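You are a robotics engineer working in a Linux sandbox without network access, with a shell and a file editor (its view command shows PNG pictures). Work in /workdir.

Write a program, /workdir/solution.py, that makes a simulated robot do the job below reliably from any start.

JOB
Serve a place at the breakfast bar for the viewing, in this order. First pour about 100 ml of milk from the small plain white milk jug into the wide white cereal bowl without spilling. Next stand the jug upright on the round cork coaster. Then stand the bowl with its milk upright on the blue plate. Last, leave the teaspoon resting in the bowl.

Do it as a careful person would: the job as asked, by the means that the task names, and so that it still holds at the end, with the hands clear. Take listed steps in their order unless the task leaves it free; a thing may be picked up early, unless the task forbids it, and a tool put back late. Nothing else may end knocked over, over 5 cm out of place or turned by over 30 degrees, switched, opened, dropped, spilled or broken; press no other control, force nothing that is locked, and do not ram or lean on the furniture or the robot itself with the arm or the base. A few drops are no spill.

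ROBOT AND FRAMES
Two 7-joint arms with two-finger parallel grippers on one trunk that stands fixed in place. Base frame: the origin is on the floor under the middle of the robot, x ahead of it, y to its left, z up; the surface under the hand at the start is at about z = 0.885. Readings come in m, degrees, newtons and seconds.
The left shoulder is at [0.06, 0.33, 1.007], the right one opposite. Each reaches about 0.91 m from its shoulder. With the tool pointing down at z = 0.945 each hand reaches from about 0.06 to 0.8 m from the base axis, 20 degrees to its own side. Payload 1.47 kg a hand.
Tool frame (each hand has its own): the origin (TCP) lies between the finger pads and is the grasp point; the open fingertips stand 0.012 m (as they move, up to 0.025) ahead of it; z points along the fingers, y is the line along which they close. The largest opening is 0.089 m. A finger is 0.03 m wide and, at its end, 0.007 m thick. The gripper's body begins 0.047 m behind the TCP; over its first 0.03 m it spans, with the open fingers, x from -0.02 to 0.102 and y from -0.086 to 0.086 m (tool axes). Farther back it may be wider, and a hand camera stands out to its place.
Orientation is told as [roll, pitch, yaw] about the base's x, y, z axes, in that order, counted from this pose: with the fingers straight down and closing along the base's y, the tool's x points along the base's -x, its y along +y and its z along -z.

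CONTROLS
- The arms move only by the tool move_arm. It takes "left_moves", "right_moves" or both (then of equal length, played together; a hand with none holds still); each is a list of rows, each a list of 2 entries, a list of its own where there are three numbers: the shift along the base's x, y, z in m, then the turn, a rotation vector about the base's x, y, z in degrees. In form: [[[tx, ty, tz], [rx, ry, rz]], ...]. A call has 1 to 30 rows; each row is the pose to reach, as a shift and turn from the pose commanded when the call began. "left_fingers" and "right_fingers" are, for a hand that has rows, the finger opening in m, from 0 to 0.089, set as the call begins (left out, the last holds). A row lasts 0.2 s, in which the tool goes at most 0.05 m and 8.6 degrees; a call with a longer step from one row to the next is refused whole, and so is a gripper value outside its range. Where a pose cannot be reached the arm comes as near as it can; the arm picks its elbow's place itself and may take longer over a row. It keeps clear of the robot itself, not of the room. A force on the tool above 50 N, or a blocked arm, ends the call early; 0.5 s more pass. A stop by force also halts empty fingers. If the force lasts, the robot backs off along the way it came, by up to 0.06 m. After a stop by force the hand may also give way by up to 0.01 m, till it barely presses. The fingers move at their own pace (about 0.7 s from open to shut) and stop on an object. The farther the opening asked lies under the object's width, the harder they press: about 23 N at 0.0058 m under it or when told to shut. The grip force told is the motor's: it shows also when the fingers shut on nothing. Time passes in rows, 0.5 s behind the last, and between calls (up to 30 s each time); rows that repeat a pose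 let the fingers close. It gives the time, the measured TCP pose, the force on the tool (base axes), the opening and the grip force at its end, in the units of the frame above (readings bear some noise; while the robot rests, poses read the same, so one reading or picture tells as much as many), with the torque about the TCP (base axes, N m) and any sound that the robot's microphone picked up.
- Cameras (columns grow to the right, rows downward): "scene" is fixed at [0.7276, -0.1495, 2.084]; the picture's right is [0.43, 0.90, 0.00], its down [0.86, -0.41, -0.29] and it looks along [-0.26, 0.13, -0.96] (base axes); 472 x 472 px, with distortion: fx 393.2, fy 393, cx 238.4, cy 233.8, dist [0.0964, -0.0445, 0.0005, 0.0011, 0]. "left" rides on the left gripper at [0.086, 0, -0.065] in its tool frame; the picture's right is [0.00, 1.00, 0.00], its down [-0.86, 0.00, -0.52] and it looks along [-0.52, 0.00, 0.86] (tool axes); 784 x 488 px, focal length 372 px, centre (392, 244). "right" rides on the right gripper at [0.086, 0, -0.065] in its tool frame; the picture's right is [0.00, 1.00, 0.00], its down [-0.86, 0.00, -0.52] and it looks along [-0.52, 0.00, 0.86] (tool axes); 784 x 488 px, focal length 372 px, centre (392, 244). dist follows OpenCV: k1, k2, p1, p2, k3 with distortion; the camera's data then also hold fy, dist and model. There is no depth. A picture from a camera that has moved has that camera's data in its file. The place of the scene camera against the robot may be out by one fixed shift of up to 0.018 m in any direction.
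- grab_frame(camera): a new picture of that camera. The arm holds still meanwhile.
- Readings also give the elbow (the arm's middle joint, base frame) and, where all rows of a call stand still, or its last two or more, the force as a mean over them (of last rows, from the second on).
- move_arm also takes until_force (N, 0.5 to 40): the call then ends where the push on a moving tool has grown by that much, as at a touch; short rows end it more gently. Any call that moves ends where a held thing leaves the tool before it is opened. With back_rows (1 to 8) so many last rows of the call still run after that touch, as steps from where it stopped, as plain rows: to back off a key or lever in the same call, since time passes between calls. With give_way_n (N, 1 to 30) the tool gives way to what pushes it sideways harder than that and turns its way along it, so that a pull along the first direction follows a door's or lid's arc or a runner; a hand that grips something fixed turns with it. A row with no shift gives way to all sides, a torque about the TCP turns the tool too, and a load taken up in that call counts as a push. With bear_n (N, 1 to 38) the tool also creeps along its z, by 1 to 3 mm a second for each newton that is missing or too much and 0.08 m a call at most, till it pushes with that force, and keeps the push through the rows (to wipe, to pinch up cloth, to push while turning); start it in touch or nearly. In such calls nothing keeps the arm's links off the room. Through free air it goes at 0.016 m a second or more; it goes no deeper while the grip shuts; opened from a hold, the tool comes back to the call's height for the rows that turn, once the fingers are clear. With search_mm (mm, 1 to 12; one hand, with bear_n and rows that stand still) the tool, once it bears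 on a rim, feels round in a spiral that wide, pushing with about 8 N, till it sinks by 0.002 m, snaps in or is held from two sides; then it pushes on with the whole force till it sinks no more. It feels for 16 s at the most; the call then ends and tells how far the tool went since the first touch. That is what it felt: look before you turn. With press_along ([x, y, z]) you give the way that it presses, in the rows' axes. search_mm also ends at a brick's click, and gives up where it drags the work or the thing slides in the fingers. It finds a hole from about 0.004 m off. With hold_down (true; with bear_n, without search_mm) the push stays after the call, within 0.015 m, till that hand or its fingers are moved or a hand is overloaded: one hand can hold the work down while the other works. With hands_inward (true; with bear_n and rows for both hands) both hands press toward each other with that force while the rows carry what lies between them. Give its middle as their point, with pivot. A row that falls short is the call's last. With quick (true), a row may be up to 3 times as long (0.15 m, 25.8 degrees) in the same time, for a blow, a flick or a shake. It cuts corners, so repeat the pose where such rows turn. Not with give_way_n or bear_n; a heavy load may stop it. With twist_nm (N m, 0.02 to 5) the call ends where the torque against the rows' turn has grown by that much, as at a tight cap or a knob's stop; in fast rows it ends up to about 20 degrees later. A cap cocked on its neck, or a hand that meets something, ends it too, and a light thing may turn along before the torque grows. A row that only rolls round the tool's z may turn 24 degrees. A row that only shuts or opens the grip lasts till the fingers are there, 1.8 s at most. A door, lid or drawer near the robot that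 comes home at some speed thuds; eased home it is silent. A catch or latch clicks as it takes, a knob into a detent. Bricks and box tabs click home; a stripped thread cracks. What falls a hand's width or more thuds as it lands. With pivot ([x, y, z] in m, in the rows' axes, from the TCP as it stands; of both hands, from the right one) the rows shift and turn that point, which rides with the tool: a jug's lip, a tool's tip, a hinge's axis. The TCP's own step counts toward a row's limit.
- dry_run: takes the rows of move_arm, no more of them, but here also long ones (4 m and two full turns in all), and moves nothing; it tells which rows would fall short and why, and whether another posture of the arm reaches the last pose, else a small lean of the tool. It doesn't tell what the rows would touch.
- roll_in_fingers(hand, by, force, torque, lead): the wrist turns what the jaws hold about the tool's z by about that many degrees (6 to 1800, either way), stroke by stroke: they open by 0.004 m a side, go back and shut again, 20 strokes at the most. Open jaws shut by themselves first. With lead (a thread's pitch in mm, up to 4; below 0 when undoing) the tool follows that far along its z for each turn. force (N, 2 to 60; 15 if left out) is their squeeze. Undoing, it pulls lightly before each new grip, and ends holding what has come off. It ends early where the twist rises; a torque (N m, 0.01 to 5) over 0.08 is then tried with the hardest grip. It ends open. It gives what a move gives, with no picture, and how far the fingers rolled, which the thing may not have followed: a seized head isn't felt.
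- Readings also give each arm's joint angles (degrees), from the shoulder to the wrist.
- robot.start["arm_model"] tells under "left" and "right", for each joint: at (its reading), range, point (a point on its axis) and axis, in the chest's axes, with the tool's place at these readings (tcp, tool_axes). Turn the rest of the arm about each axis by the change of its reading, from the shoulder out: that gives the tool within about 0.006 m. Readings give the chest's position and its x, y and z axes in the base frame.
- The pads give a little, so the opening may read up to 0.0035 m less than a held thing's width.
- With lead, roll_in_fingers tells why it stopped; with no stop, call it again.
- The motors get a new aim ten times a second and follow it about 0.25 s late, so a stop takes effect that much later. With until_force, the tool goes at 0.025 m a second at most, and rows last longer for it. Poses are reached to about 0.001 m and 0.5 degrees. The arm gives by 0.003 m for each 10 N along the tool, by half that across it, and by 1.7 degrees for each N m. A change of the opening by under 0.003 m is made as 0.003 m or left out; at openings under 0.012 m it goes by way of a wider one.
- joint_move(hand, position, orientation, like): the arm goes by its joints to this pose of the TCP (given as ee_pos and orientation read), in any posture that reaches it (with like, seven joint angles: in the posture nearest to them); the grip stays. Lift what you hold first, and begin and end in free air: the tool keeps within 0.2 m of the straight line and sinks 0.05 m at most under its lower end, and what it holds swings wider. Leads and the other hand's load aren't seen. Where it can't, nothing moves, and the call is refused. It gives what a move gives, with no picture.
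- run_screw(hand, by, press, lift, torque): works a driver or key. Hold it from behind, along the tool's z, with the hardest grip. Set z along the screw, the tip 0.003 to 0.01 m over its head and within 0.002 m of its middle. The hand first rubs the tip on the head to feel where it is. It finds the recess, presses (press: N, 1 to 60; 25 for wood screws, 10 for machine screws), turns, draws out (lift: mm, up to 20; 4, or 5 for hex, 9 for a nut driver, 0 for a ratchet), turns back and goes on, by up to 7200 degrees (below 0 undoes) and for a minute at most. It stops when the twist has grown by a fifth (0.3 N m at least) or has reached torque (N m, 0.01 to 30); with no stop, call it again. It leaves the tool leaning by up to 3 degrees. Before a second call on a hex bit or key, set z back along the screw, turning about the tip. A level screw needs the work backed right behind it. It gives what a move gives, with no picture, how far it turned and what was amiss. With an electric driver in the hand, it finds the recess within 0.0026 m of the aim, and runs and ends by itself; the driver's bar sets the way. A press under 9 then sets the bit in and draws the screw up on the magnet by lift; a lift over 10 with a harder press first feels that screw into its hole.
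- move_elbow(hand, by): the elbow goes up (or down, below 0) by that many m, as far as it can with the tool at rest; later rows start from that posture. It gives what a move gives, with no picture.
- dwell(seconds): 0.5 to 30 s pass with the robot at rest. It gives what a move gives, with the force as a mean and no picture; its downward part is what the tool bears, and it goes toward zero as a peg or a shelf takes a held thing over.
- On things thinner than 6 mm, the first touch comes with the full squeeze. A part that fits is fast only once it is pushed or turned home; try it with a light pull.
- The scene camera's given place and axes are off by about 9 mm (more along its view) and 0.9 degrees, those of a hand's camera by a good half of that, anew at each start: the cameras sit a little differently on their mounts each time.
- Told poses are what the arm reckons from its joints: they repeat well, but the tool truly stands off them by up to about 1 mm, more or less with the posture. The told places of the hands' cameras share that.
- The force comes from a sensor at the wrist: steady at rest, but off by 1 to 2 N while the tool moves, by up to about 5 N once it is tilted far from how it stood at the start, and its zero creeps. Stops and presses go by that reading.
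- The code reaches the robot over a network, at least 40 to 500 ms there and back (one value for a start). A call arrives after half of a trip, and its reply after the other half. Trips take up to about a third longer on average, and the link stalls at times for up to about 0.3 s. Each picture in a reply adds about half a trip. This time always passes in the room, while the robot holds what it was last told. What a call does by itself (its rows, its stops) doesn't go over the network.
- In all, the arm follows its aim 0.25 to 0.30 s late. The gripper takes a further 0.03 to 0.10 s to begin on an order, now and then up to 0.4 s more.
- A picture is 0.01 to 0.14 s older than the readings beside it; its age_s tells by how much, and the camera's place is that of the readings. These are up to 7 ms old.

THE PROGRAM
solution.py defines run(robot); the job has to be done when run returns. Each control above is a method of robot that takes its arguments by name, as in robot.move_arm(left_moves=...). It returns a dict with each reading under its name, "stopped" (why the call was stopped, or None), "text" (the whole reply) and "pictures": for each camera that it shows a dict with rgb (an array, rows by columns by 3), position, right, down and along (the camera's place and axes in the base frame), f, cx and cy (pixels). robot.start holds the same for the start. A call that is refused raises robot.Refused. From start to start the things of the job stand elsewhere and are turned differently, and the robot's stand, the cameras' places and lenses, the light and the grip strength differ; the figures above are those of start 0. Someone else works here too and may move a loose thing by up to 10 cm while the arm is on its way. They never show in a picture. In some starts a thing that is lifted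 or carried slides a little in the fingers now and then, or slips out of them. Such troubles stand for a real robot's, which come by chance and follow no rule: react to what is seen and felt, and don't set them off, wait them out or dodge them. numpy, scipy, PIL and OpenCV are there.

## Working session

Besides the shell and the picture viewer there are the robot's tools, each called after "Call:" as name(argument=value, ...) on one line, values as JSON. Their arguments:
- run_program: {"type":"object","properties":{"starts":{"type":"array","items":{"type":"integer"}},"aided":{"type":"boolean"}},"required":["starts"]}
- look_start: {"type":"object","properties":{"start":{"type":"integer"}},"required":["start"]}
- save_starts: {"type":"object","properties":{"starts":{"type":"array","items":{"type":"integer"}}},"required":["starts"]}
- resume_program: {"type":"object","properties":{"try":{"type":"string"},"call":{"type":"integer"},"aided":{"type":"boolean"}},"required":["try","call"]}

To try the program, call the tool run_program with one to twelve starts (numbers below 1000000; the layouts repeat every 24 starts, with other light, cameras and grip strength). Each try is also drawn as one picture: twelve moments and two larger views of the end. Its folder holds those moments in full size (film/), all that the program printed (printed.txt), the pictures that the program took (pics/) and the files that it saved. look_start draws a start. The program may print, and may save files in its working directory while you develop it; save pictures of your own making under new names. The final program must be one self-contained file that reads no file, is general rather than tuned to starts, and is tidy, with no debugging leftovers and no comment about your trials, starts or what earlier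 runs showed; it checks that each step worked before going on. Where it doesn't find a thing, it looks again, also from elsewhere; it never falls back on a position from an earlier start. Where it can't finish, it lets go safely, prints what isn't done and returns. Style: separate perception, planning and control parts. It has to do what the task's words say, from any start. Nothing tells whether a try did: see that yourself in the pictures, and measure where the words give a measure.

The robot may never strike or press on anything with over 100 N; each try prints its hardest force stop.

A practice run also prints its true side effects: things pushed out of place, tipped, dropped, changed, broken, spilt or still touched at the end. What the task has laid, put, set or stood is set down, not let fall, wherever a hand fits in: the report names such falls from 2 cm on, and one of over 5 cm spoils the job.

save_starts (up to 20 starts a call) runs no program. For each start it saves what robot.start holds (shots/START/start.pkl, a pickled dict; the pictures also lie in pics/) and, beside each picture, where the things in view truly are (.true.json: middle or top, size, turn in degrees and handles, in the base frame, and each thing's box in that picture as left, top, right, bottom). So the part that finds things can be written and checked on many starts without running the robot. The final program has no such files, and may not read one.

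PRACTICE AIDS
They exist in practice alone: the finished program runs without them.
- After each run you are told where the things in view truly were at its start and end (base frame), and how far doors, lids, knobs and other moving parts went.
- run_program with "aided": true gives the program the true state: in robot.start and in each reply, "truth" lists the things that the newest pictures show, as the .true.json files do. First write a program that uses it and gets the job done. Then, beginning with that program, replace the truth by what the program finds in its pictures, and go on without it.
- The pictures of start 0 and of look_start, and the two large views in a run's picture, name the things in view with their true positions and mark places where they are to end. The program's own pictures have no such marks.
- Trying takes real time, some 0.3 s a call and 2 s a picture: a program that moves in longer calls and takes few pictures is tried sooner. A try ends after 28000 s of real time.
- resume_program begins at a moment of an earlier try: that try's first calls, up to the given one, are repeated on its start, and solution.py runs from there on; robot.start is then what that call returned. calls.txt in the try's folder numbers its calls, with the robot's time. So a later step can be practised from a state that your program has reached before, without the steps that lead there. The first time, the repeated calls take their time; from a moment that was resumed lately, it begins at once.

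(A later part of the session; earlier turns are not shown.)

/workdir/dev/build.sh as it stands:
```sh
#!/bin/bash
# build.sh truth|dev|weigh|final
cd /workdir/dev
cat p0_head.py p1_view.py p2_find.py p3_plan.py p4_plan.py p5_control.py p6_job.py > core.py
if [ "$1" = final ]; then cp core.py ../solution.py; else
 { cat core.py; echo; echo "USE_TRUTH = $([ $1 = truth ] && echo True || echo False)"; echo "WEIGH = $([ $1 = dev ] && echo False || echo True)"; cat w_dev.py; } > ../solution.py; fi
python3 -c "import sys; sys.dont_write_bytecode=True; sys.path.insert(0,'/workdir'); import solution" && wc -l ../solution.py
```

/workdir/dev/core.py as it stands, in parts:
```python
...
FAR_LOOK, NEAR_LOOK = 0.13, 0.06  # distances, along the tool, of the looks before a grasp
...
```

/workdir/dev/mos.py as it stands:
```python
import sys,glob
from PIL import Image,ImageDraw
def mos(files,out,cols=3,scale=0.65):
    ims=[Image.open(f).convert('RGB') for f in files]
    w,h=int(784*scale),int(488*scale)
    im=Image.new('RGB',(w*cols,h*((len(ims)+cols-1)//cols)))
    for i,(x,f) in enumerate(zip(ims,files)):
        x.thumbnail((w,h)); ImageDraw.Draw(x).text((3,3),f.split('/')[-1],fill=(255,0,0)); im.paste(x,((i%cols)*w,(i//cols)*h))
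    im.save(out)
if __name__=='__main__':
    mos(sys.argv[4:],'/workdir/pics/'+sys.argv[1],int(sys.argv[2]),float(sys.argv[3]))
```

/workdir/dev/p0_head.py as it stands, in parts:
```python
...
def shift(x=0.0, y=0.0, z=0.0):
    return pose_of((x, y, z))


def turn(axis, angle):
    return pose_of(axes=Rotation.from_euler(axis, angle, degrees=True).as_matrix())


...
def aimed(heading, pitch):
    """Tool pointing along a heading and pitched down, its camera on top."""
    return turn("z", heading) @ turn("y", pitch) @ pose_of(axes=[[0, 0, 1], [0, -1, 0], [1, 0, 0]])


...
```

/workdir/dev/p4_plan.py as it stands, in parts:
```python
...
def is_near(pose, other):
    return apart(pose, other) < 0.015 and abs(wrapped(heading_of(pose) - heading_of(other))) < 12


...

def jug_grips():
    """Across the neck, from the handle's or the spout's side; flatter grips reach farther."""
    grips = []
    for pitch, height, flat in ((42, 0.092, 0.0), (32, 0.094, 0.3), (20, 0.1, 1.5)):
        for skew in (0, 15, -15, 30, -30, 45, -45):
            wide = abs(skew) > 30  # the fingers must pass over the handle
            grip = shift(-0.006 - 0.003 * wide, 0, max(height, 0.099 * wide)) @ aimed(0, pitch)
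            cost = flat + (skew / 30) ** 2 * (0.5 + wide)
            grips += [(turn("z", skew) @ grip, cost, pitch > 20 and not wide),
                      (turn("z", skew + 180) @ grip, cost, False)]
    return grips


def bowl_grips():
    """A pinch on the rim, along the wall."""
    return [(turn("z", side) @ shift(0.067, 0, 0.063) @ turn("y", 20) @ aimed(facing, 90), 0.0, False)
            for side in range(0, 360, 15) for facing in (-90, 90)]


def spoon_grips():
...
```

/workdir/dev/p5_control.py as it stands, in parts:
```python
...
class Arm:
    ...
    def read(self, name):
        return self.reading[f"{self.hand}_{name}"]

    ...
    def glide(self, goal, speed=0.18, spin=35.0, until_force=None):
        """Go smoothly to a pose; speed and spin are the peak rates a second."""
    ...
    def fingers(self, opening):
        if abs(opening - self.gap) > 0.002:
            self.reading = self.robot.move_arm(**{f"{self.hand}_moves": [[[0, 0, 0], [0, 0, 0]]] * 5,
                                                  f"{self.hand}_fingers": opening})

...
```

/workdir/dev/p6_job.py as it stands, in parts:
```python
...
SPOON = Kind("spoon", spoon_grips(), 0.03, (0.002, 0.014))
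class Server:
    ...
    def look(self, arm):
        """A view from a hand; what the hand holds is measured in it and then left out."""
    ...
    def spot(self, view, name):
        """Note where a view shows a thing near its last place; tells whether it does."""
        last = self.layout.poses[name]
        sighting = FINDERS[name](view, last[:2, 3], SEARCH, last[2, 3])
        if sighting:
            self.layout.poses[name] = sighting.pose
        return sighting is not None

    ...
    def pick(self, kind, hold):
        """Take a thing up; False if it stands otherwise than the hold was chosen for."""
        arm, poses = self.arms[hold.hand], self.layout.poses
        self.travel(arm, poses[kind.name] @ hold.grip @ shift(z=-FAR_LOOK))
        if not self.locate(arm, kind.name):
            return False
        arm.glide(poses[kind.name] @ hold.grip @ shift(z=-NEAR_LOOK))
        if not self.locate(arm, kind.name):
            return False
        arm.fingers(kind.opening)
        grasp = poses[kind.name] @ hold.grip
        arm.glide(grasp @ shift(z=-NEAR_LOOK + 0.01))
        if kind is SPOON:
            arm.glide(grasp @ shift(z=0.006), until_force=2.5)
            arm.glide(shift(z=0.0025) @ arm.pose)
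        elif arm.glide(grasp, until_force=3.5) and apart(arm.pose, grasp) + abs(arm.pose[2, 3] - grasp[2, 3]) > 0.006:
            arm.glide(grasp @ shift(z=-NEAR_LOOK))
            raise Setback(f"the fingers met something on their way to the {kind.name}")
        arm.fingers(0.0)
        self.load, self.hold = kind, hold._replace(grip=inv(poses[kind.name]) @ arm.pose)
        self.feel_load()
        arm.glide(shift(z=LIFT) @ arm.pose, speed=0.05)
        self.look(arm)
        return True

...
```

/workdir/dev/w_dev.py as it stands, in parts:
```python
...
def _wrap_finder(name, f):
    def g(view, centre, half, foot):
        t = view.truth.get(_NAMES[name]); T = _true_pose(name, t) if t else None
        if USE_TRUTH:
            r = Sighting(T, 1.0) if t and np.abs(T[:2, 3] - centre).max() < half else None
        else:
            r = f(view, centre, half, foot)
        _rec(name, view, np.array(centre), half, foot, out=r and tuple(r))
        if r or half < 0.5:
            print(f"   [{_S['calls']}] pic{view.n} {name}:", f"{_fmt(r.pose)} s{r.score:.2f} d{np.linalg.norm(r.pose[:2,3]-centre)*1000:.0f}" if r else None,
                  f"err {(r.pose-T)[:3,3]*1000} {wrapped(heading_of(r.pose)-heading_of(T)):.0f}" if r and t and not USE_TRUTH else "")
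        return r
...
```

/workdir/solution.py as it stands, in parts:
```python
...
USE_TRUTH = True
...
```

```bash
cd /workdir; head -48 runs/008_start48/printed.txt | cut -c1-170; echo; head -62 runs/008_start51/printed.txt | tail -48| cut -c1-170; sed -n 125,140p runs/008_start51/calls.txt | cut -c1-200; python3 dev/mos.py m0.png 4 0.6 $(ls runs/008_start48/pics/*.png | tail -n +4 | head -16)
```

```text
   [10] pic1 jug: (0.7804,-0.2159,0.885) h39 s1.00 d408 
   [10] pic2 jug: (0.7804,-0.2159,0.885) h39 s1.00 d408 
   [10] pic3 jug: (0.7804,-0.2159,0.885) h39 s1.00 d408 
   [10] pic4 jug: (0.7804,-0.2159,0.885) h39 s1.00 d408 
   [10] pic1 bowl: (0.5380,-0.3460,0.885) h0 s1.00 d500 
   [10] pic2 bowl: (0.5380,-0.3460,0.885) h0 s1.00 d500 
   [10] pic3 bowl: (0.5380,-0.3460,0.885) h0 s1.00 d500 
   [10] pic4 bowl: (0.5380,-0.3460,0.885) h0 s1.00 d500 
   [10] pic1 coaster: (0.8610,0.0020,0.885) h0 s1.00 d300 
   [10] pic2 coaster: (0.8610,0.0020,0.885) h0 s1.00 d300 
   [10] pic3 coaster: (0.8610,0.0020,0.885) h0 s1.00 d300 
   [10] pic4 coaster: (0.8610,0.0020,0.885) h0 s1.00 d300 
   [10] pic1 plate: (0.4500,0.0650,0.885) h0 s1.00 d172 
   [10] pic2 plate: (0.4500,0.0650,0.885) h0 s1.00 d172 
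   [10] pic3 plate: (0.4500,0.0650,0.885) h0 s1.00 d172 
   [10] pic4 plate: (0.4500,0.0650,0.885) h0 s1.00 d172 
   [10] pic1 spoon: (0.4690,0.4890,0.885) h156 s1.00 d363 
   [10] pic2 spoon: (0.4690,0.4890,0.885) h156 s1.00 d363 
   [10] pic3 spoon: (0.4690,0.4890,0.885) h156 s1.00 d363 
   [10] pic4 spoon: (0.4690,0.4890,0.885) h156 s1.00 d363 
   map 0 2800
[10] t=23 PLAN jug right pitch 32 skew 0 goal (0.4895,-0.3180,0.978) h-30
   [13] pic5 jug: (0.7804,-0.2159,0.885) h39 s1.00 d0 
   [15] pic6 jug: (0.7804,-0.2159,0.885) h39 s1.00 d0 
   [19] shut gap 0.0620 force 27.8 F [0.0, 0.8, -0.7] z 0.9786
   pic7 grip jug change [ 0. -0.  0.] [-0.  0.  0.] tilt 0 z 0.910 (0, [0.91, 1.01])
   WEIGHT up jug 3.65 gap 0.062
   carry foot height 0.093
   pic8 grip jug change [ 0. -0.  0.] [-0.  0.  0.] tilt 0 z 0.978 (0, [0.977, 1.078])
   [27] pic8 bowl: (0.5380,-0.3460,0.885) h0 s1.00 d0 
   pic9 grip jug change [ 0. -0.  0.] [-0.  0.  0.] tilt 20 z 0.973 (8, [0.961, 1.076])
   [30] pic9 bowl: (0.5380,-0.3460,0.885) h0 s1.00 d0 
   pic9 MILK 0.0 [0.1091 0.0351]
   pic10 grip jug change [ 0. -0.  0.] [-0.  0.  0.] tilt 20 z 0.972 (11, [0.952, 1.072])
   [37] pic10 bowl: (0.5380,-0.3460,0.885) h0 s1.00 d0 
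   pic10 MILK 0.0 [0.2143 0.0351]
   pic11 grip jug change [ 0. -0.  0.] [-0.  0.  0.] tilt 21 z 0.973 (15, [0.949, 1.076])
   [44] pic11 bowl: (0.5380,-0.3460,0.885) h0 s1.00 d0 
   pic11 MILK 0.0 [0.1688 0.0351]
   pic12 grip jug change [ 0. -0.  0.] [-0.  0.  0.] tilt 20 z 0.973 (15, [0.949, 1.076])
   [51] pic12 bowl: (0.5370,-0.3470,0.885) h0 s1.00 d1 
   pic12 MILK 0.0 [0.1561 0.0351]
   pic13 grip jug change [ 0. -0.  0.] [-0.  0.  0.] tilt 20 z 0.974 (16, [0.948, 1.076])
   [58] pic13 bowl: (0.5370,-0.3460,0.885) h0 s1.00 d1 
   pic13 MILK 0.0 [0.1496 0.0351]
Setback: the bowl holds 0 ml
[60] t=121 PLAN jug right pitch 32 skew -0 goal (0.4885,-0.3180,0.978) h-30
   pic14 grip jug change [ 0. -0.  0.] [-0.  0.  0.] tilt 0 z 0.978 (15, [0.959, 1.086])

   [10] pic3 plate: (0.4500,0.0150,0.885) h0 s1.00 d202 
   [10] pic4 plate: (0.4500,0.0150,0.885) h0 s1.00 d202 
   [10] pic1 spoon: (0.3170,0.3530,0.885) h80 s1.00 d348 
   [10] pic2 spoon: (0.3170,0.3530,0.885) h80 s1.00 d348 
   [10] pic3 spoon: (0.3170,0.3530,0.885) h80 s1.00 d348 
   [10] pic4 spoon: (0.3170,0.3530,0.885) h80 s1.00 d348 
   map 0 2800
[10] t=20 PLAN jug right pitch 42 skew 150 stop (0.6800,-0.1200,0.885) h-60
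   [13] pic5 jug: (0.8331,-0.0752,0.885) h-108 s1.00 d0 
   [15] pic6 jug: (0.8331,-0.0752,0.885) h-108 s1.00 d0 
   [19] shut gap 0.0616 force 24.4 F [-0.1, 0.2, -0.1] z 0.9767
   pic7 grip jug change [ 0. -0.  0.] [-0. -0. -0.] tilt 0 z 0.910 (0, [0.91, 1.01])
   WEIGHT up jug 4.17 gap 0.0616
   carry foot height 0.025
   [27] release jug dz 0.5 gap 0.0616
   WEIGHT down jug 3.96
[31] t=55 PLAN jug right pitch 42 skew 15 goal (0.4659,-0.2455,0.978) h-15
   [35] pic8 jug: (0.6802,-0.1187,0.885) h-59 s1.00 d1 
   [37] pic9 jug: (0.6802,-0.1187,0.885) h-59 s1.00 d0 
   [41] shut gap 0.0616 force 25.0 F [-0.6, -0.4, -0.4] z 0.9765
   pic10 grip jug change [0. 0. 0.] [-0. -0.  0.] tilt 0 z 0.909 (0, [0.909, 1.01])
   WEIGHT up jug 3.97 gap 0.0616
   carry foot height 0.093
   pic11 grip jug change [0. 0. 0.] [-0. -0.  0.] tilt 0 z 0.978 (0, [0.978, 1.078])
   [49] pic11 bowl: (0.5200,-0.2600,0.885) h0 s1.00 d0 
   pic12 grip jug change [0. 0. 0.] [-0. -0.  0.] tilt 20 z 0.973 (20, [0.959, 1.092])
   [52] pic12 bowl: (0.5200,-0.2600,0.885) h0 s1.00 d0 
   pic12 MILK 0.0 [0.0545 0.0351]
   pic13 grip jug change [0. 0. 0.] [-0. -0.  0.] tilt 20 z 0.973 (20, [0.958, 1.092])
   [59] pic13 bowl: (0.5200,-0.2600,0.885) h0 s1.00 d0 
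   pic13 MILK 0.0 [0.0608 0.056 ]
   pic14 grip jug change [0. 0. 0.] [-0. -0.  0.] tilt 20 z 0.973 (20, [0.958, 1.092])
   [66] pic14 bowl: (0.5200,-0.2600,0.885) h0 s1.00 d0 
   pic14 MILK 57.2 [0.7762 0.0447]
   pic15 grip jug change [0. 0. 0.] [-0. -0.  0.] tilt 20 z 0.973 (20, [0.958, 1.091])
   [73] pic15 bowl: (0.5200,-0.2600,0.885) h0 s1.00 d0 
   pic15 MILK 109.4 [0.8059 0.0508]
[74] t=119 PLAN jug right pitch 42 skew 15 goal (0.7940,-0.2340,0.891) h-15
   carry foot height 0.093
   pic16 grip jug change [0. 0. 0.] [-0. -0.  0.] tilt 0 z 0.946 (0, [0.946, 1.046])
   [78] pic16 coaster: (0.7940,-0.2340,0.885) h0 s1.00 d0 
   carry foot height 0.031
   pic17 grip jug change [0. 0. 0.] [-0. -0.  0.] tilt 0 z 0.916 (0, [0.916, 1.017])
   [81] pic17 coaster: (0.7940,-0.2340,0.885) h0 s1.00 d0 
   [84] release jug dz -0.3 gap 0.0616
   WEIGHT down jug 3.01
   [89] pic18 coaster: (0.7940,-0.2340,0.885) h0 s1.00 d0 
   [89] pic18 jug: (0.7945,-0.2341,0.891) h-15 s1.00 d0 
125 192.0 s grab_frame
126 194.0 s move_arm
127 194.1 s grab_frame
128 196.6 s move_arm
129 197.8 s move_arm
130 200.7 s move_arm
131 202.0 s move_arm
132 203.2 s dwell
133 205.2 s move_arm
134 206.4 s dwell
135 208.2 s move_arm
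136 209.8 s move_arm
137 211.9 s move_arm
138 213.1 s move_arm
139 213.6 s dry_run
140 215.1 s move_arm
```

View /workdir/pics/m0.png

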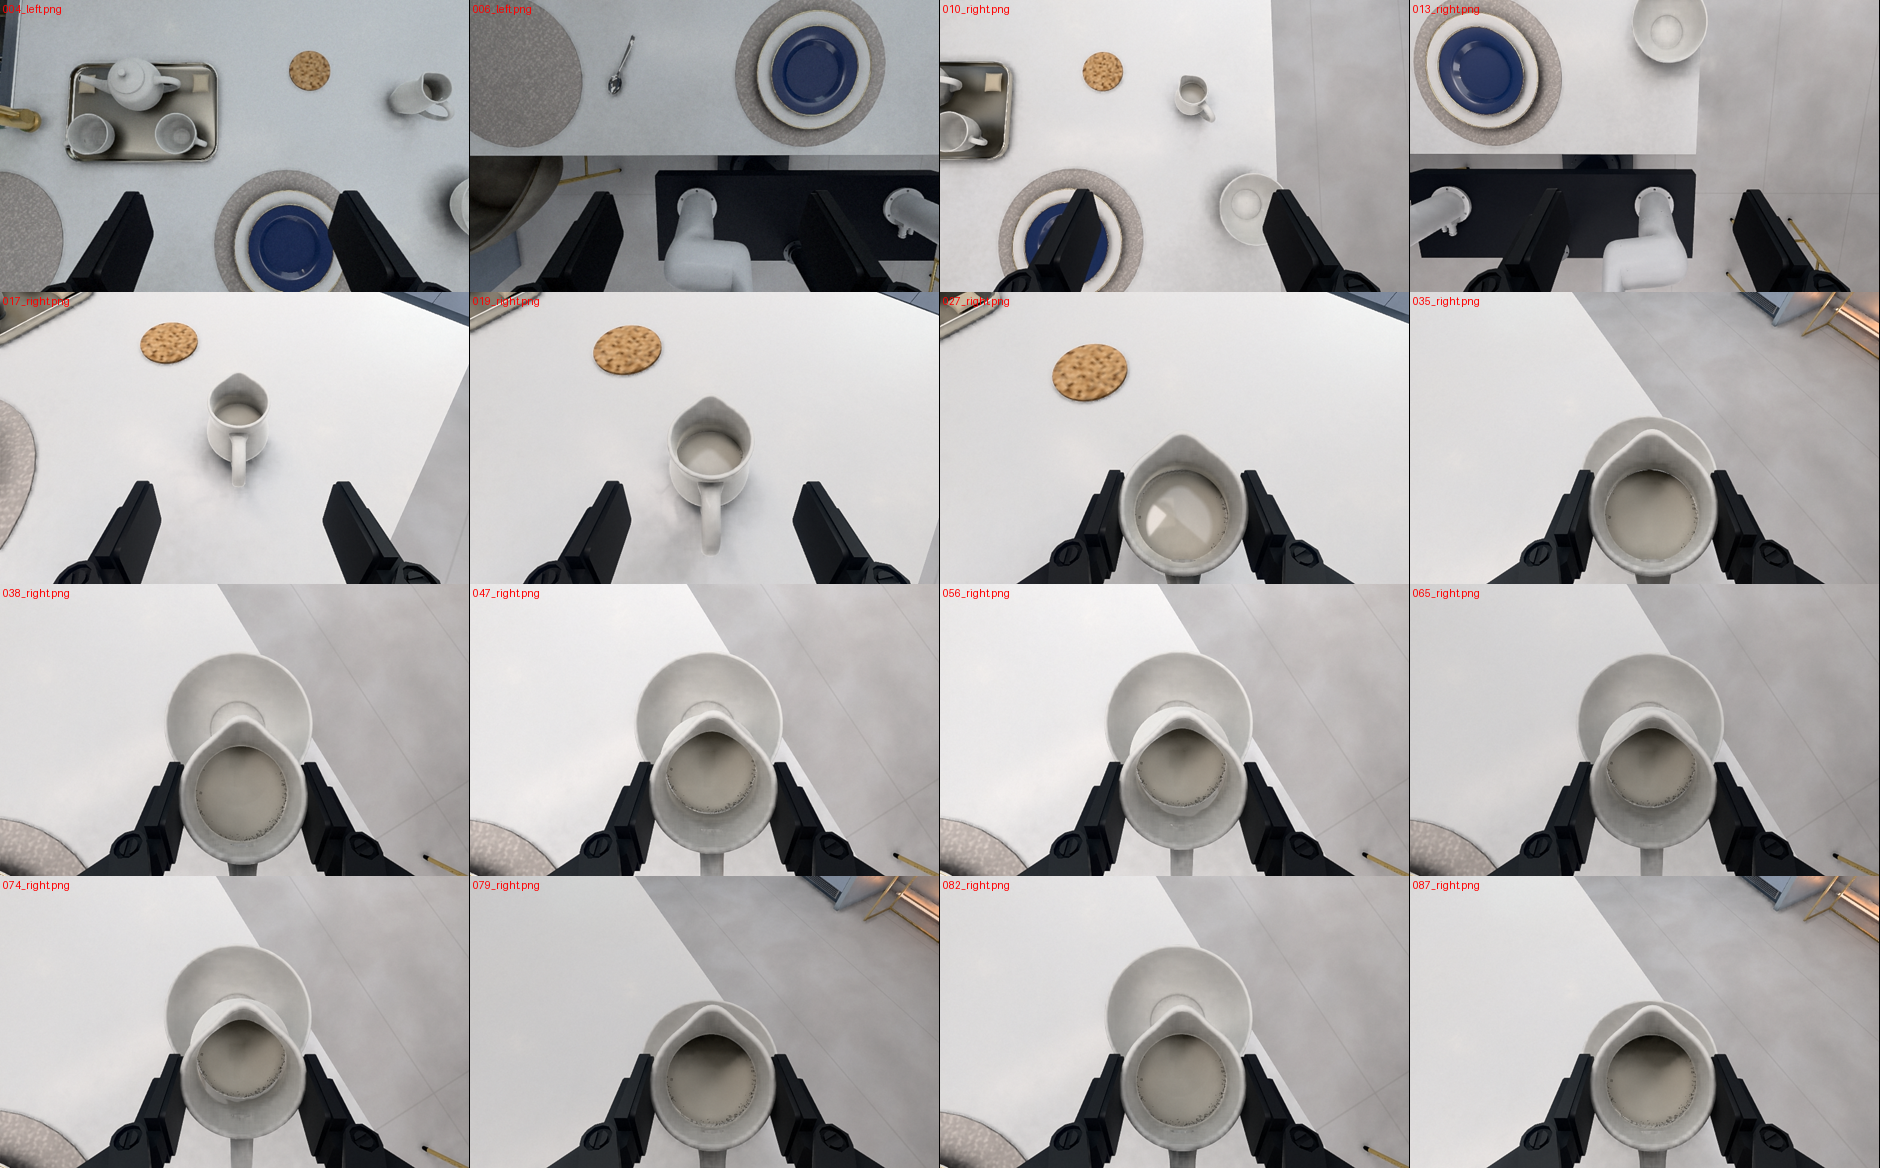

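```bash
cd /workdir/dev; python3 - <<'E'
s=open('p4_plan.py').read()
a=s.index('def jug_grips'); b=s.index('def bowl_grips')
s=s[:a]+'''def jug_grips():
    """Across the neck, from the handle's or the spout's side; flatter grips reach farther.

    To be tipped the jug must not swing between the pads, so they have to bear on its
    rim and on its shoulder, where it is as wide again.  For fetching, a grip may be
    higher, which lets the fingers pass over a handle that points more to the side.
    """
    grips = []
    for pitch, back, height, flat, firm_skew in ((43, 0.005, 0.0897, 0.0, 30), (33, 0.0094, 0.0887, 0.8, 15),
                                                 (20, 0.009, 0.099, 1.8, -1)):
        for skew in (0, 15, -15, 30, -30, 45, -45):
            firm = abs(skew) <= firm_skew
            grip = (shift(-back, 0, height) if firm else shift(-0.009, 0, 0.099)) @ aimed(0, pitch)
            cost = flat + (skew / 30) ** 2 * (0.5 + (abs(skew) > 30))
            grips += [(turn("z", skew) @ grip, cost, firm), (turn("z", skew + 180) @ grip, cost, False)]
    return grips


'''+s[b:]
open('p4_plan.py','w').write(s)
s=open('p6_job.py').read()
a=s.index('        arm.fingers(kind.opening)\n        grasp ='); b=s.index('        arm.fingers(0.0)')
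s=s[:a]+'''        arm.fingers(kind.opening)
        arm.glide(poses[kind.name] @ hold.grip @ shift(z=-NEAR_LOOK + 0.005))
        for back in (NEAR_LOOK / 2, -0.006 if kind is SPOON else 0.0):
            seen = poses[kind.name]
            grasp = seen @ hold.grip
            touched = arm.glide(grasp @ shift(z=-back), until_force=3.0)
            blocked = touched and np.linalg.norm((arm.pose - grasp)[:3, 3]) > 0.008
            if not self.spot(self.look(arm), kind.name) or not is_near(poses[kind.name], seen) or blocked:
                arm.glide(arm.pose @ shift(z=back - NEAR_LOOK), speed=0.08)
                return False
        if touched:
            arm.glide(shift(z=0.0025) @ arm.pose)
'''+s[b:]
open('p6_job.py','w').write(s)
s=open('w_dev.py').read()
s=s.replace('if r or half < 0.5:','if half < 0.5 or (r and not USE_TRUTH):')
open('w_dev.py','w').write(s)
E
./build.sh truth
```

```text
1488 ../solution.py
```

Call:
run_program(starts=[48,49,50,52,54,55], aided=true)

```text
start 48: the program ran to its end; ended at 257 s after 140 calls; force stops 0; side effects: none; picture: runs/009_start48/film.png
truly, at the start (base frame, m): milk jug middle [0.768, -0.226, 0.935], turned -141.0 degrees; cereal bowl middle [0.538, -0.346, 0.919], turned 100.0 degrees; coaster middle [0.861, 0.002, 0.888], turned -7.0 degrees; side plate middle [0.45, 0.065, 0.903], turned -90.0 degrees; teaspoon middle [0.469, 0.489, 0.892], turned 156.0 degrees; dinner plate middle [0.45, 0.065, 0.899], turned -90.0 degrees; round place mat middle [0.45, 0.065, 0.886], turned -90.0 degrees
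truly, at the end (base frame, m): milk jug middle [0.845, -0.002, 0.941], turned -165.0 degrees; cereal bowl middle [0.458, 0.064, 0.932], turned 145.0 degrees; coaster middle [0.861, 0.002, 0.888], turned -7.0 degrees; side plate middle [0.45, 0.065, 0.903], turned -90.0 degrees; teaspoon middle [0.485, 0.047, 0.946], turned 150.0 degrees
truly, parts that move: tap lever turns from 0 (shut) to 50 (open) degrees: 0 at the start, 0 to 0 on the way, 0 at the end
LK 97.5 [0.7484 0.0496]
[55] t=105 PLAN jug right pitch 33 skew 0 goal (0.8610,0.0020,0.891) h15
   carry foot height 0.093
   pic15 grip jug change [ 0. -0.  0.] [-0. -0.  0.] tilt 0 z 0.945 (0, [0.943, 1.043])
   [59] pic15 coaster: (0.8610,0.0020,0.885) h0 s1.00 d0 
   carry foot height 0.031
   pic16 grip jug change [ 0. -0.  0.] [-0. -0.  0.] tilt 0 z 0.916 (0, [0.913, 1.013])
   [62] pic16 coaster: (0.8610,0.0020,0.885) h0 s1.00 d0 
   [65] release jug dz 2.5 gap 0.062
   WEIGHT down jug 2.83
   [70] pic17 coaster: (0.8610,0.0020,0.885) h0 s1.00 d0 
   [70] pic17 jug: (0.8605,0.0021,0.891) h15 s1.00 d1 
[70] t=131 PLAN bowl right pitch 70 skew -60 goal (0.4500,0.0650,0.898) h45
   [74] pic18 bowl: (0.5380,-0.3460,0.885) h0 s1.00 d0 
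   [76] pic19 bowl: (0.5380,-0.3460,0.885) h0 s1.00 d0 
   [80] pic20 bowl: (0.5380,-0.3460,0.885) h0 s1.00 d0 
   [82] pic21 bowl: (0.5380,-0.3460,0.885) h0 s1.00 d0 
   [84] shut gap 0.0128 force 28.1 F [0.2, 0.3, 0.0] z 0.9479
   pic22 grip bowl change [-0.  0.  0.] [ 0. -0.  0.] tilt 1 z 0.911 (1, [0.911, 0.983])
   WEIGHT up bowl 4.52 gap 0.0128
   carry foot height 0.053
   pic23 grip bowl change [-0.  0.  0.] [ 0. -0.  0.] tilt 0 z 0.953 (1, [0.954, 1.024])
   [92] pic23 plate: (0.4500,0.0650,0.885) h0 s1.00 d0 
   pic24 grip bowl change [-0.  0.  0.] [ 0. -0.  0.] tilt 0 z 0.923 (1, [0.924, 0.995])
   [94] pic24 plate: (0.4500,0.0650,0.885) h0 s1.00 d0 
   [97] release bowl dz -1.6 gap 0.0128
   WEIGHT down bowl 4.05
   [103] pic25 plate: (0.4500,0.0650,0.885) h0 s1.00 d0 
   [103] pic25 bowl: (0.4580,0.0640,0.898) h0 s1.00 d8 
[103] t=188 PLAN spoon left pitch 90 skew 180 goal (0.4894,0.0459,0.942) h150
   [109] pic26 spoon: (0.4690,0.4890,0.885) h156 s1.00 d0 
   [111] pic27 spoon: (0.4690,0.4890,0.885) h156 s1.00 d0 
   [115] pic28 spoon: (0.4690,0.4890,0.885) h156 s1.00 d0 
   [117] pic29 spoon: (0.4690,0.4890,0.885) h156 s1.00 d0 
   [120] shut gap 0.0080 force 28.2 F [0.0, 0.2, 0.1] z 0.9118
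   pic30 grip spoon change [ 0. -0.  0.] [ 0. -0. -0.] tilt 0 z 0.910 (2, [0.91, 0.926])
   WEIGHT up spoon 0.44 gap 0.008
   carry foot height 0.106
   pic31 grip spoon change [ 0. -0.  0.] [ 0. -0. -0.] tilt 0 z 1.015 (3, [1.014, 1.03])
   [128] pic31 bowl: (0.4580,0.0640,0.898) h0 s1.00 d0 
   [132] release spoon dz -0.5 gap 0.008
   WEIGHT down spoon 0.23
   [138] pic32 bowl: (0.4580,0.0640,0.898) h0 s1.00 d0 
   pic32 spoon in bowl True
Done, with about 98 ml of milk in the bowl
clock 257.1 calls 140 pics 32 cpu 15

start 49: the program ran to its end; ended at 255 s after 142 calls; force stops 0; side effects: none; picture: runs/009_start49/film.png
truly, at the start (base frame, m): milk jug middle [0.828, 0.052, 0.935], turned 163.0 degrees; cereal bowl middle [0.493, -0.233, 0.919], turned -105.0 degrees; coaster middle [0.698, -0.133, 0.888], turned 100.0 degrees; side plate middle [0.35, 0.165, 0.903], turned -90.0 degrees; teaspoon middle [0.209, 0.582, 0.892], turned 75.0 degrees; dinner plate middle [0.35, 0.165, 0.899], turned -90.0 degrees; round place mat middle [0.35, 0.165, 0.886], turned -90.0 degrees
truly, at the end (base frame, m): milk jug middle [0.688, -0.137, 0.941], turned -180.0 degrees; cereal bowl middle [0.347, 0.171, 0.932], turned -59.0 degrees; coaster middle [0.698, -0.133, 0.888], turned 100.0 degrees; side plate middle [0.35, 0.165, 0.903], turned -90.0 degrees; teaspoon middle [0.348, 0.137, 0.946], turned 89.0 degrees
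K 103.4 [0.7934 0.0502]
[56] t=106 PLAN jug left pitch 43 skew -30 goal (0.6980,-0.1330,0.891) h0
   carry foot height 0.093
   pic15 grip jug change [ 0. -0.  0.] [ 0.  0. -0.] tilt 0 z 0.945 (6, [0.938, 1.051])
   [60] pic15 coaster: (0.6980,-0.1330,0.885) h0 s1.00 d0 
   carry foot height 0.031
   pic16 grip jug change [ 0. -0.  0.] [ 0.  0. -0.] tilt 0 z 0.917 (6, [0.909, 1.022])
   [63] pic16 coaster: (0.6980,-0.1330,0.885) h0 s1.00 d0 
   [66] release jug dz 1.8 gap 0.0623
   WEIGHT down jug 3.03
   [71] pic17 coaster: (0.6980,-0.1330,0.885) h0 s1.00 d0 
   [71] pic17 jug: (0.7040,-0.1370,0.891) h0 s1.00 d7 
[71] t=131 PLAN bowl right pitch 70 skew 75 goal (0.3500,0.1650,0.898) h45
   [76] pic18 bowl: (0.4930,-0.2330,0.885) h0 s1.00 d0 
   [78] pic19 bowl: (0.4930,-0.2330,0.885) h0 s1.00 d0 
   [82] pic20 bowl: (0.4930,-0.2330,0.885) h0 s1.00 d0 
   [84] pic21 bowl: (0.4930,-0.2330,0.885) h0 s1.00 d0 
   [86] shut gap 0.0127 force 27.8 F [0.3, 0.3, -0.1] z 0.9477
   pic22 grip bowl change [-0.  0.  0.] [ 0. -0.  0.] tilt 1 z 0.911 (1, [0.912, 0.982])
   WEIGHT up bowl 4.22 gap 0.0127
   carry foot height 0.053
   pic23 grip bowl change [-0.  0.  0.] [ 0. -0.  0.] tilt 0 z 0.953 (1, [0.954, 1.024])
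   [94] pic23 plate: (0.3500,0.1650,0.885) h0 s1.00 d0 
   pic24 grip bowl change [-0.  0.  0.] [ 0. -0.  0.] tilt 0 z 0.922 (0, [0.924, 0.992])
   [96] pic24 plate: (0.3500,0.1650,0.885) h0 s1.00 d0 
   [99] release bowl dz -1.9 gap 0.0127
   WEIGHT down bowl 4.09
   [105] pic25 plate: (0.3500,0.1650,0.885) h0 s1.00 d0 
   [105] pic25 bowl: (0.3470,0.1710,0.898) h0 s1.00 d7 
[105] t=189 PLAN spoon left pitch 90 skew 180 goal (0.3470,0.1348,0.942) h90
   [111] pic26 spoon: (0.2090,0.5820,0.885) h75 s1.00 d0 
   [113] pic27 spoon: (0.2090,0.5820,0.885) h75 s1.00 d0 
   [117] pic28 spoon: (0.2090,0.5820,0.885) h75 s1.00 d0 
   [119] pic29 spoon: (0.2090,0.5820,0.885) h75 s1.00 d0 
   [122] shut gap 0.0081 force 27.7 F [-0.1, -0.2, 0.2] z 0.9115
   pic30 grip spoon change [0. 0. 0.] [ 0.  0. -0.] tilt 0 z 0.910 (0, [0.91, 0.925])
   WEIGHT up spoon 0.21 gap 0.0081
   carry foot height 0.106
   pic31 grip spoon change [0. 0. 0.] [ 0.  0. -0.] tilt 0 z 1.016 (0, [1.016, 1.031])
   [130] pic31 bowl: (0.3470,0.1710,0.898) h0 s1.00 d0 
   [134] release spoon dz -0.8 gap 0.0081
   WEIGHT down spoon 0.08
   [140] pic32 bowl: (0.3470,0.1710,0.898) h0 s1.00 d0 
   pic32 spoon in bowl True
Done, with about 103 ml of milk in the bowl
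clock 254.7 calls 142 pics 32 cpu 18

start 50: the program ran to its end; ended at 219 s after 140 calls; force stops 0; side effects: none; picture: runs/009_start50/film.png
truly, at the start (base frame, m): milk jug middle [0.683, 0.126, 0.935], turned -163.0 degrees; cereal bowl middle [0.568, -0.252, 0.919], turned -43.0 degrees; coaster middle [0.921, -0.199, 0.888], turned -8.0 degrees; side plate middle [0.4, 0.065, 0.903], turned -90.0 degrees; teaspoon middle [0.382, 0.368, 0.892], turned 86.0 degrees; round place mat middle [0.4, 0.755, 0.887], turned -90.0 degrees; teacup middle [0.645, 0.51, 0.92], turned 110.0 degrees; tap lever middle [0.69, 0.645, 0.966], turned to 0.0 degrees (shut 0.0, open 50.0); washing-up liquid pump middle [0.638, 0.83, 1.043], slid to -0.0 (shut 0.0, open 0.013); washing-up liquid bottle middle [0.625, 0.83, 0.946], turned -90.0 degrees; teacup middle [0.645, 0.3, 0.92], turned -110.0 degrees; teapot lid middle [0.76, 0.403, 0.992], turned -90.0 degrees
truly, at the end (base frame, m): milk jug middle [0.907, -0.199, 0.941], turned 178.0 degrees; cereal bowl middle [0.407, 0.064, 0.932], turned 3.0 degrees; coaster middle [0.921, -0.199, 0.888], turned -8.0 degrees; side plate middle [0.4, 0.065, 0.903], turned -90.0 degrees; teaspoon middle [0.433, 0.049, 0.945], turned 149.0 degrees
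truly, parts that move: tap lever turns from 0 (shut) to 50 (open) degrees: 0 at the start, 0 to 0 on the way, 0 at the end; washing-up liquid pump slides from 0 (shut) to 13 (open) mm: -0 at the start, -0 to -0 on the way, -0 at the end
pic14 MILK 109.4 [0.8421 0.0508]
[55] t=91 PLAN jug right pitch 33 skew 15 goal (0.9210,-0.1990,0.891) h0
   carry foot height 0.093
   pic15 grip jug change [0. 0. 0.] [-0.  0.  0.] tilt 0 z 0.946 (0, [0.944, 1.045])
   [59] pic15 coaster: (0.9210,-0.1990,0.885) h0 s1.00 d0 
   carry foot height 0.031
   pic16 grip jug change [0. 0. 0.] [-0.  0.  0.] tilt 0 z 0.915 (0, [0.913, 1.014])
   [62] pic16 coaster: (0.9210,-0.1990,0.885) h0 s1.00 d0 
   [65] release jug dz 1.7 gap 0.0617
   WEIGHT down jug 2.84
   [70] pic17 coaster: (0.9210,-0.1990,0.885) h0 s1.00 d0 
   [70] pic17 jug: (0.9230,-0.1996,0.891) h-2 s1.00 d2 
[70] t=114 PLAN bowl right pitch 70 skew -60 goal (0.4000,0.0650,0.898) h45
   [74] pic18 bowl: (0.5680,-0.2520,0.885) h0 s1.00 d0 
   [76] pic19 bowl: (0.5680,-0.2520,0.885) h0 s1.00 d0 
   [80] pic20 bowl: (0.5680,-0.2520,0.885) h0 s1.00 d0 
   [82] pic21 bowl: (0.5680,-0.2520,0.885) h0 s1.00 d0 
   [84] shut gap 0.0127 force 25.9 F [-0.3, 0.2, 0.0] z 0.9474
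   pic22 grip bowl change [ 0. -0.  0.] [ 0.  0. -0.] tilt 0 z 0.911 (1, [0.911, 0.983])
   WEIGHT up bowl 4.33 gap 0.0127
   carry foot height 0.053
   pic23 grip bowl change [ 0. -0.  0.] [ 0.  0. -0.] tilt 0 z 0.953 (1, [0.954, 1.025])
   [92] pic23 plate: (0.4000,0.0650,0.885) h0 s1.00 d0 
   pic24 grip bowl change [ 0. -0.  0.] [ 0.  0. -0.] tilt 0 z 0.923 (1, [0.924, 0.995])
   [94] pic24 plate: (0.4000,0.0650,0.885) h0 s1.00 d0 
   [97] release bowl dz -2.2 gap 0.0127
   WEIGHT down bowl 3.94
   [103] pic25 plate: (0.4000,0.0650,0.885) h0 s1.00 d0 
   [103] pic25 bowl: (0.4070,0.0640,0.898) h0 s1.00 d7 
[103] t=162 PLAN spoon left pitch 90 skew 180 goal (0.4384,0.0459,0.942) h150
   [109] pic26 spoon: (0.3820,0.3680,0.885) h86 s1.00 d0 
   [111] pic27 spoon: (0.3820,0.3680,0.885) h86 s1.00 d0 
   [115] pic28 spoon: (0.3820,0.3680,0.885) h86 s1.00 d0 
   [117] pic29 spoon: (0.3820,0.3680,0.885) h86 s1.00 d0 
   [120] shut gap 0.0081 force 25.5 F [-0.6, -0.1, 0.3] z 0.9119
   pic30 grip spoon change [0. 0. 0.] [0. 0. 0.] tilt 0 z 0.911 (2, [0.91, 0.926])
   WEIGHT up spoon 0.62 gap 0.0081
   carry foot height 0.106
   pic31 grip spoon change [0. 0. 0.] [0. 0. 0.] tilt 0 z 1.016 (2, [1.016, 1.031])
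   [128] pic31 bowl: (0.4070,0.0640,0.898) h0 s1.00 d0 
   [132] release spoon dz -4.0 gap 0.0081
   WEIGHT down spoon -0.07
   [138] pic32 bowl: (0.4070,0.0640,0.898) h0 s1.00 d0 
   pic32 spoon in bowl True
Done, with about 109 ml of milk in the bowl
clock 219.0 calls 140 pics 32 cpu 15

start 52: the program ran to its end; ended at 237 s after 136 calls; force stops 0; side effects: none; picture: runs/009_start52/film.png
truly, at the start (base frame, m): milk jug middle [0.934, -0.22, 0.935], turned 41.0 degrees; cereal bowl middle [0.327, -0.018, 0.919], turned -178.0 degrees; coaster middle [0.636, -0.266, 0.888], turned -64.0 degrees; side plate middle [0.647, 0.152, 0.903], turned -135.0 degrees; teaspoon middle [0.74, 0.46, 0.892], turned -170.0 degrees
truly, at the end (base frame, m): milk jug middle [0.603, -0.096, 0.935], turned 141.0 degrees; cereal bowl middle [0.322, -0.013, 0.919], turned -173.0 degrees; coaster middle [0.636, -0.266, 0.888], turned -64.0 degrees; side plate middle [0.647, 0.152, 0.903], turned -135.0 degrees; teaspoon middle [0.74, 0.46, 0.892], turned -170.0 degrees
ic20 bowl: (0.3220,-0.0130,0.885) h0 s1.00 d6 
   pic20 MILK 0.0 [0.1426 0.0351]
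Setback: the bowl holds 0 ml
[90] t=166 PLAN jug left pitch 43 skew 0 goal (0.2735,0.0150,0.978) h-30
   pic21 grip jug change [0. 0. 0.] [-0. -0.  0.] tilt 0 z 0.978 (14, [0.95, 1.078])
   [92] pic21 bowl: (0.3220,-0.0130,0.885) h0 s1.00 d0 
   pic22 grip jug change [0. 0. 0.] [-0. -0.  0.] tilt 20 z 0.973 (5, [0.952, 1.063])
   [95] pic22 bowl: (0.3220,-0.0130,0.885) h0 s1.00 d0 
   pic22 MILK 0.0 [0.0607 0.0498]
Setback: the bowl holds 0 ml
[97] t=176 PLAN jug left pitch 43 skew 0 goal (0.2735,0.0150,0.978) h-30
   pic23 grip jug change [0. 0. 0.] [-0. -0.  0.] tilt 0 z 0.979 (14, [0.952, 1.078])
   [99] pic23 bowl: (0.3220,-0.0130,0.885) h0 s1.00 d0 
   pic24 grip jug change [0. 0. 0.] [-0. -0.  0.] tilt 20 z 0.972 (6, [0.951, 1.063])
   [102] pic24 bowl: (0.3220,-0.0130,0.885) h0 s1.00 d0 
   pic24 MILK 0.0 [0.0574 0.0465]
Setback: the bowl holds 0 ml
[104] t=186 PLAN jug left pitch 43 skew 0 goal (0.2735,0.0150,0.978) h-30
   pic25 grip jug change [0. 0. 0.] [-0. -0.  0.] tilt 0 z 0.978 (13, [0.952, 1.077])
   [106] pic25 bowl: (0.3220,-0.0130,0.885) h0 s1.00 d0 
   pic26 grip jug change [0. 0. 0.] [-0. -0.  0.] tilt 20 z 0.973 (6, [0.953, 1.064])
   [109] pic26 bowl: (0.3220,-0.0130,0.885) h0 s1.00 d0 
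   pic26 MILK 0.0 [0.0581 0.0574]
Setback: the bowl holds 0 ml
[111] t=196 PLAN jug left pitch 43 skew 0 goal (0.2735,0.0150,0.978) h-30
   pic27 grip jug change [0. 0. 0.] [-0. -0.  0.] tilt 0 z 0.978 (13, [0.952, 1.077])
   [113] pic27 bowl: (0.3220,-0.0130,0.885) h0 s1.00 d0 
   pic28 grip jug change [0. 0. 0.] [-0. -0.  0.] tilt 20 z 0.973 (6, [0.952, 1.064])
   [116] pic28 bowl: (0.3220,-0.0130,0.885) h0 s1.00 d0 
   pic28 MILK 0.0 [0.059  0.0482]
Setback: the bowl holds 0 ml
[118] t=205 PLAN jug left pitch 43 skew 0 goal (0.2735,0.0150,0.978) h-30
   pic29 grip jug change [0. 0. 0.] [-0. -0.  0.] tilt 0 z 0.978 (13, [0.952, 1.078])
   [120] pic29 bowl: (0.3220,-0.0130,0.885) h0 s1.00 d0 
   pic30 grip jug change [0. 0. 0.] [-0. -0.  0.] tilt 20 z 0.973 (6, [0.952, 1.063])
   [123] pic30 bowl: (0.3220,-0.0130,0.885) h0 s1.00 d0 
   pic30 MILK 0.0 [0.0587 0.0556]
Setback: the bowl holds 0 ml
   carry foot height 0.093
   [130] release jug dz 14.7 gap 0.0612
   WEIGHT down jug 3.87
Not done: pour the milk into the bowl
Not done: stand the jug on the coaster
Not done: stand the bowl on the plate
Not done: leave the spoon in the bowl
clock 237.3 calls 136 pics 30 cpu 21

start 54: the program ran to its end; ended at 367 s after 185 calls; force stops 0; side effects: none; picture: runs/009_start54/film.png
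truly, at the start (base frame, m): milk jug middle [0.911, 0.14, 0.935], turned 41.0 degrees; cereal bowl middle [0.404, -0.247, 0.919], turned -65.0 degrees; coaster middle [0.882, -0.043, 0.888], turned -86.0 degrees; side plate middle [0.5, 0.115, 0.903], turned -90.0 degrees; teaspoon middle [0.528, 0.582, 0.892], turned -20.0 degrees
truly, at the end (base frame, m): milk jug middle [0.866, -0.046, 0.941], turned -165.0 degrees; cereal bowl middle [0.506, 0.112, 0.932], turned -49.0 degrees; coaster middle [0.882, -0.043, 0.888], turned -86.0 degrees; side plate middle [0.5, 0.115, 0.903], turned -90.0 degrees; teaspoon middle [0.538, 0.107, 0.947], turned -169.0 degrees
truly, parts that move: tap lever turns from 0 (shut) to 50 (open) degrees: 0 at the start, 0 to 0 on the way, 0 at the end
891) h15 s1.00 d1 
[98] t=202 PLAN bowl right pitch 70 skew -45 goal (0.5000,0.1150,0.898) h15
   [102] pic23 bowl: (0.4040,-0.2470,0.885) h0 s1.00 d0 
   [104] pic24 bowl: (0.4040,-0.2470,0.885) h0 s1.00 d0 
   [108] pic25 bowl: (0.4040,-0.2470,0.885) h0 s1.00 d0 
   [110] pic26 bowl: (0.4040,-0.2470,0.885) h0 s1.00 d0 
   [112] shut gap 0.0127 force 27.5 F [-0.2, 0.7, 0.4] z 0.9477
   pic27 grip bowl change [0. 0. 0.] [ 0. -0.  0.] tilt 0 z 0.910 (1, [0.911, 0.983])
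   WEIGHT up bowl 4.09 gap 0.0127
   carry foot height 0.053
   pic28 grip bowl change [0. 0. 0.] [ 0. -0.  0.] tilt 0 z 0.953 (1, [0.954, 1.024])
   [120] pic28 plate: (0.5000,0.1150,0.885) h0 s1.00 d0 
   pic29 grip bowl change [0. 0. 0.] [ 0. -0.  0.] tilt 0 z 0.923 (1, [0.924, 0.995])
   [122] pic29 plate: (0.5000,0.1150,0.885) h0 s1.00 d0 
   [125] release bowl dz -1.7 gap 0.0127
   WEIGHT down bowl 4.32
   [131] pic30 plate: (0.5000,0.1150,0.885) h0 s1.00 d0 
   [131] pic30 bowl: (0.5060,0.1120,0.898) h0 s1.00 d7 
[131] t=262 PLAN spoon left pitch 90 skew 180 goal (0.5374,0.0939,0.942) h150
   [137] pic31 spoon: (0.5280,0.5820,0.885) h-20 s1.00 d0 
   [139] pic32 spoon: (0.5280,0.5820,0.885) h-20 s1.00 d0 
   [143] pic33 spoon: (0.4710,0.5720,0.884) h-25 s1.00 d58 
[144] t=290 PLAN spoon left pitch 90 skew 180 goal (0.5374,0.0939,0.942) h150
   [151] pic34 spoon: (0.4710,0.5720,0.884) h-25 s1.00 d0 
   [153] pic35 spoon: (0.4710,0.5720,0.884) h-25 s1.00 d0 
   [157] pic36 spoon: (0.4710,0.5720,0.884) h-25 s1.00 d0 
   [159] pic37 spoon: (0.4710,0.5720,0.884) h-25 s1.00 d0 
   [162] shut gap 0.0079 force 28.2 F [0.0, -0.2, -0.5] z 0.9124
   pic38 grip spoon change [-0. -0.  0.] [ 0. -0. -0.] tilt 0 z 0.909 (7, [0.908, 0.926])
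   WEIGHT up spoon 0.31 gap 0.0079
   carry foot height 0.106
   DRY left hand would fall short: row 12 (row 12: joint 7 at its end (1 is at the shoulder); short by 0.019 m and 137.0 degrees; another posture of the arm reaches the last pose)
Setback: the left arm can't reach [0.55 0.09 1.04]
[168] t=329 PLAN spoon left pitch 90 skew 18 goal (0.5422,0.1120,0.942) h180
   carry foot height 0.106
   pic39 grip spoon change [-0. -0.  0.] [ 0. -0. -0.] tilt 0 z 1.016 (7, [1.015, 1.034])
   [173] pic39 bowl: (0.5060,0.1120,0.898) h0 s1.00 d0 
   [177] release spoon dz -2.8 gap 0.0032
   WEIGHT down spoon 0.24
   [183] pic40 bowl: (0.5060,0.1120,0.898) h0 s1.00 d0 
   pic40 spoon in bowl True
Done, with about 109 ml of milk in the bowl
clock 366.8 calls 185 pics 40 cpu 23

start 55: the program ran to its end; ended at 302 s after 169 calls; force stops 0; side effects: none; picture: runs/009_start55/film.png
truly, at the start (base frame, m): milk jug middle [0.877, 0.027, 0.935], turned -84.0 degrees; cereal bowl middle [0.205, 0.004, 0.919], turned 56.0 degrees; coaster middle [0.589, -0.309, 0.888], turned 32.0 degrees; side plate middle [0.576, 0.223, 0.903], turned -135.0 degrees; teaspoon middle [0.785, 0.376, 0.892], turned -5.0 degrees; dinner plate middle [0.576, 0.223, 0.899], turned -135.0 degrees; round place mat middle [0.576, 0.223, 0.886], turned -135.0 degrees
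truly, at the end (base frame, m): milk jug middle [0.573, -0.307, 0.941], turned 180.0 degrees; cereal bowl middle [0.579, 0.217, 0.932], turned 102.0 degrees; coaster middle [0.589, -0.309, 0.888], turned 32.0 degrees; side plate middle [0.576, 0.223, 0.903], turned -135.0 degrees; teaspoon middle [0.549, 0.225, 0.945], turned -15.0 degrees
truly, parts that move: tap lever turns from 0 (shut) to 50 (open) degrees: 0 at the start, 0 to 0 on the way, 0 at the end
9 MILK 111.4 [0.8122 0.051 ]
[84] t=161 PLAN jug right pitch 43 skew -0 goal (0.5890,-0.3090,0.891) h0
   carry foot height 0.093
   pic20 grip jug change [-0.  0.  0.] [-0. -0.  0.] tilt 0 z 0.945 (0, [0.945, 1.045])
   [88] pic20 coaster: (0.5890,-0.3090,0.885) h0 s1.00 d0 
   carry foot height 0.031
   pic21 grip jug change [-0.  0.  0.] [-0. -0.  0.] tilt 0 z 0.916 (0, [0.915, 1.016])
   [91] pic21 coaster: (0.5890,-0.3090,0.885) h0 s1.00 d0 
   [94] release jug dz 0.2 gap 0.0619
   WEIGHT down jug 3.03
   [99] pic22 coaster: (0.5890,-0.3090,0.885) h0 s1.00 d0 
   [99] pic22 jug: (0.5890,-0.3070,0.891) h-0 s1.00 d2 
[99] t=187 PLAN bowl left pitch 70 skew -120 goal (0.5760,0.2230,0.898) h45
   [104] pic23 bowl: (0.2050,0.0040,0.885) h0 s1.00 d0 
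   [106] pic24 bowl: (0.2050,0.0040,0.885) h0 s1.00 d0 
   [110] pic25 bowl: (0.2050,0.0040,0.885) h0 s1.00 d0 
   [112] pic26 bowl: (0.2050,0.0040,0.885) h0 s1.00 d0 
   [114] shut gap 0.0127 force 21.0 F [0.0, -0.3, 0.2] z 0.9489
   pic27 grip bowl change [-0.  0.  0.] [0. 0. 0.] tilt 1 z 0.910 (1, [0.912, 0.982])
   WEIGHT up bowl 4.62 gap 0.0127
   carry foot height 0.053
   pic28 grip bowl change [-0.  0.  0.] [0. 0. 0.] tilt 0 z 0.953 (0, [0.956, 1.025])
   [122] pic28 plate: (0.5760,0.2230,0.885) h0 s1.00 d0 
   pic29 grip bowl change [-0.  0.  0.] [0. 0. 0.] tilt 0 z 0.923 (0, [0.925, 0.994])
   [124] pic29 plate: (0.5760,0.2230,0.885) h0 s1.00 d0 
   [127] release bowl dz -3.2 gap 0.0127
   WEIGHT down bowl 4.10
   [133] pic30 plate: (0.5760,0.2230,0.885) h0 s1.00 d0 
   [133] pic30 bowl: (0.5790,0.2170,0.898) h0 s1.00 d7 
[133] t=244 PLAN spoon left pitch 75 skew 0 goal (0.5440,0.2264,0.942) h-15
   [138] pic31 spoon: (0.7850,0.3760,0.885) h-5 s1.00 d0 
   [140] pic32 spoon: (0.7850,0.3760,0.885) h-5 s1.00 d0 
   [144] pic33 spoon: (0.7850,0.3760,0.885) h-5 s1.00 d0 
   [146] pic34 spoon: (0.7850,0.3760,0.885) h-5 s1.00 d0 
   [149] shut gap 0.0081 force 21.0 F [-0.2, -0.4, 0.2] z 0.9146
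   pic35 grip spoon change [0. 0. 0.] [-0.  0. -0.] tilt 0 z 0.911 (0, [0.91, 0.925])
   WEIGHT up spoon 0.38 gap 0.0081
   carry foot height 0.106
   pic36 grip spoon change [0. 0. 0.] [-0.  0. -0.] tilt 0 z 1.015 (0, [1.015, 1.03])
   [157] pic36 bowl: (0.5790,0.2170,0.898) h0 s1.00 d0 
   [161] release spoon dz -4.5 gap 0.0081
   WEIGHT down spoon 0.01
   [167] pic37 bowl: (0.5790,0.2170,0.898) h0 s1.00 d0 
   pic37 spoon in bowl True
Done, with about 111 ml of milk in the bowl
clock 302.1 calls 169 pics 37 cpu 22
```

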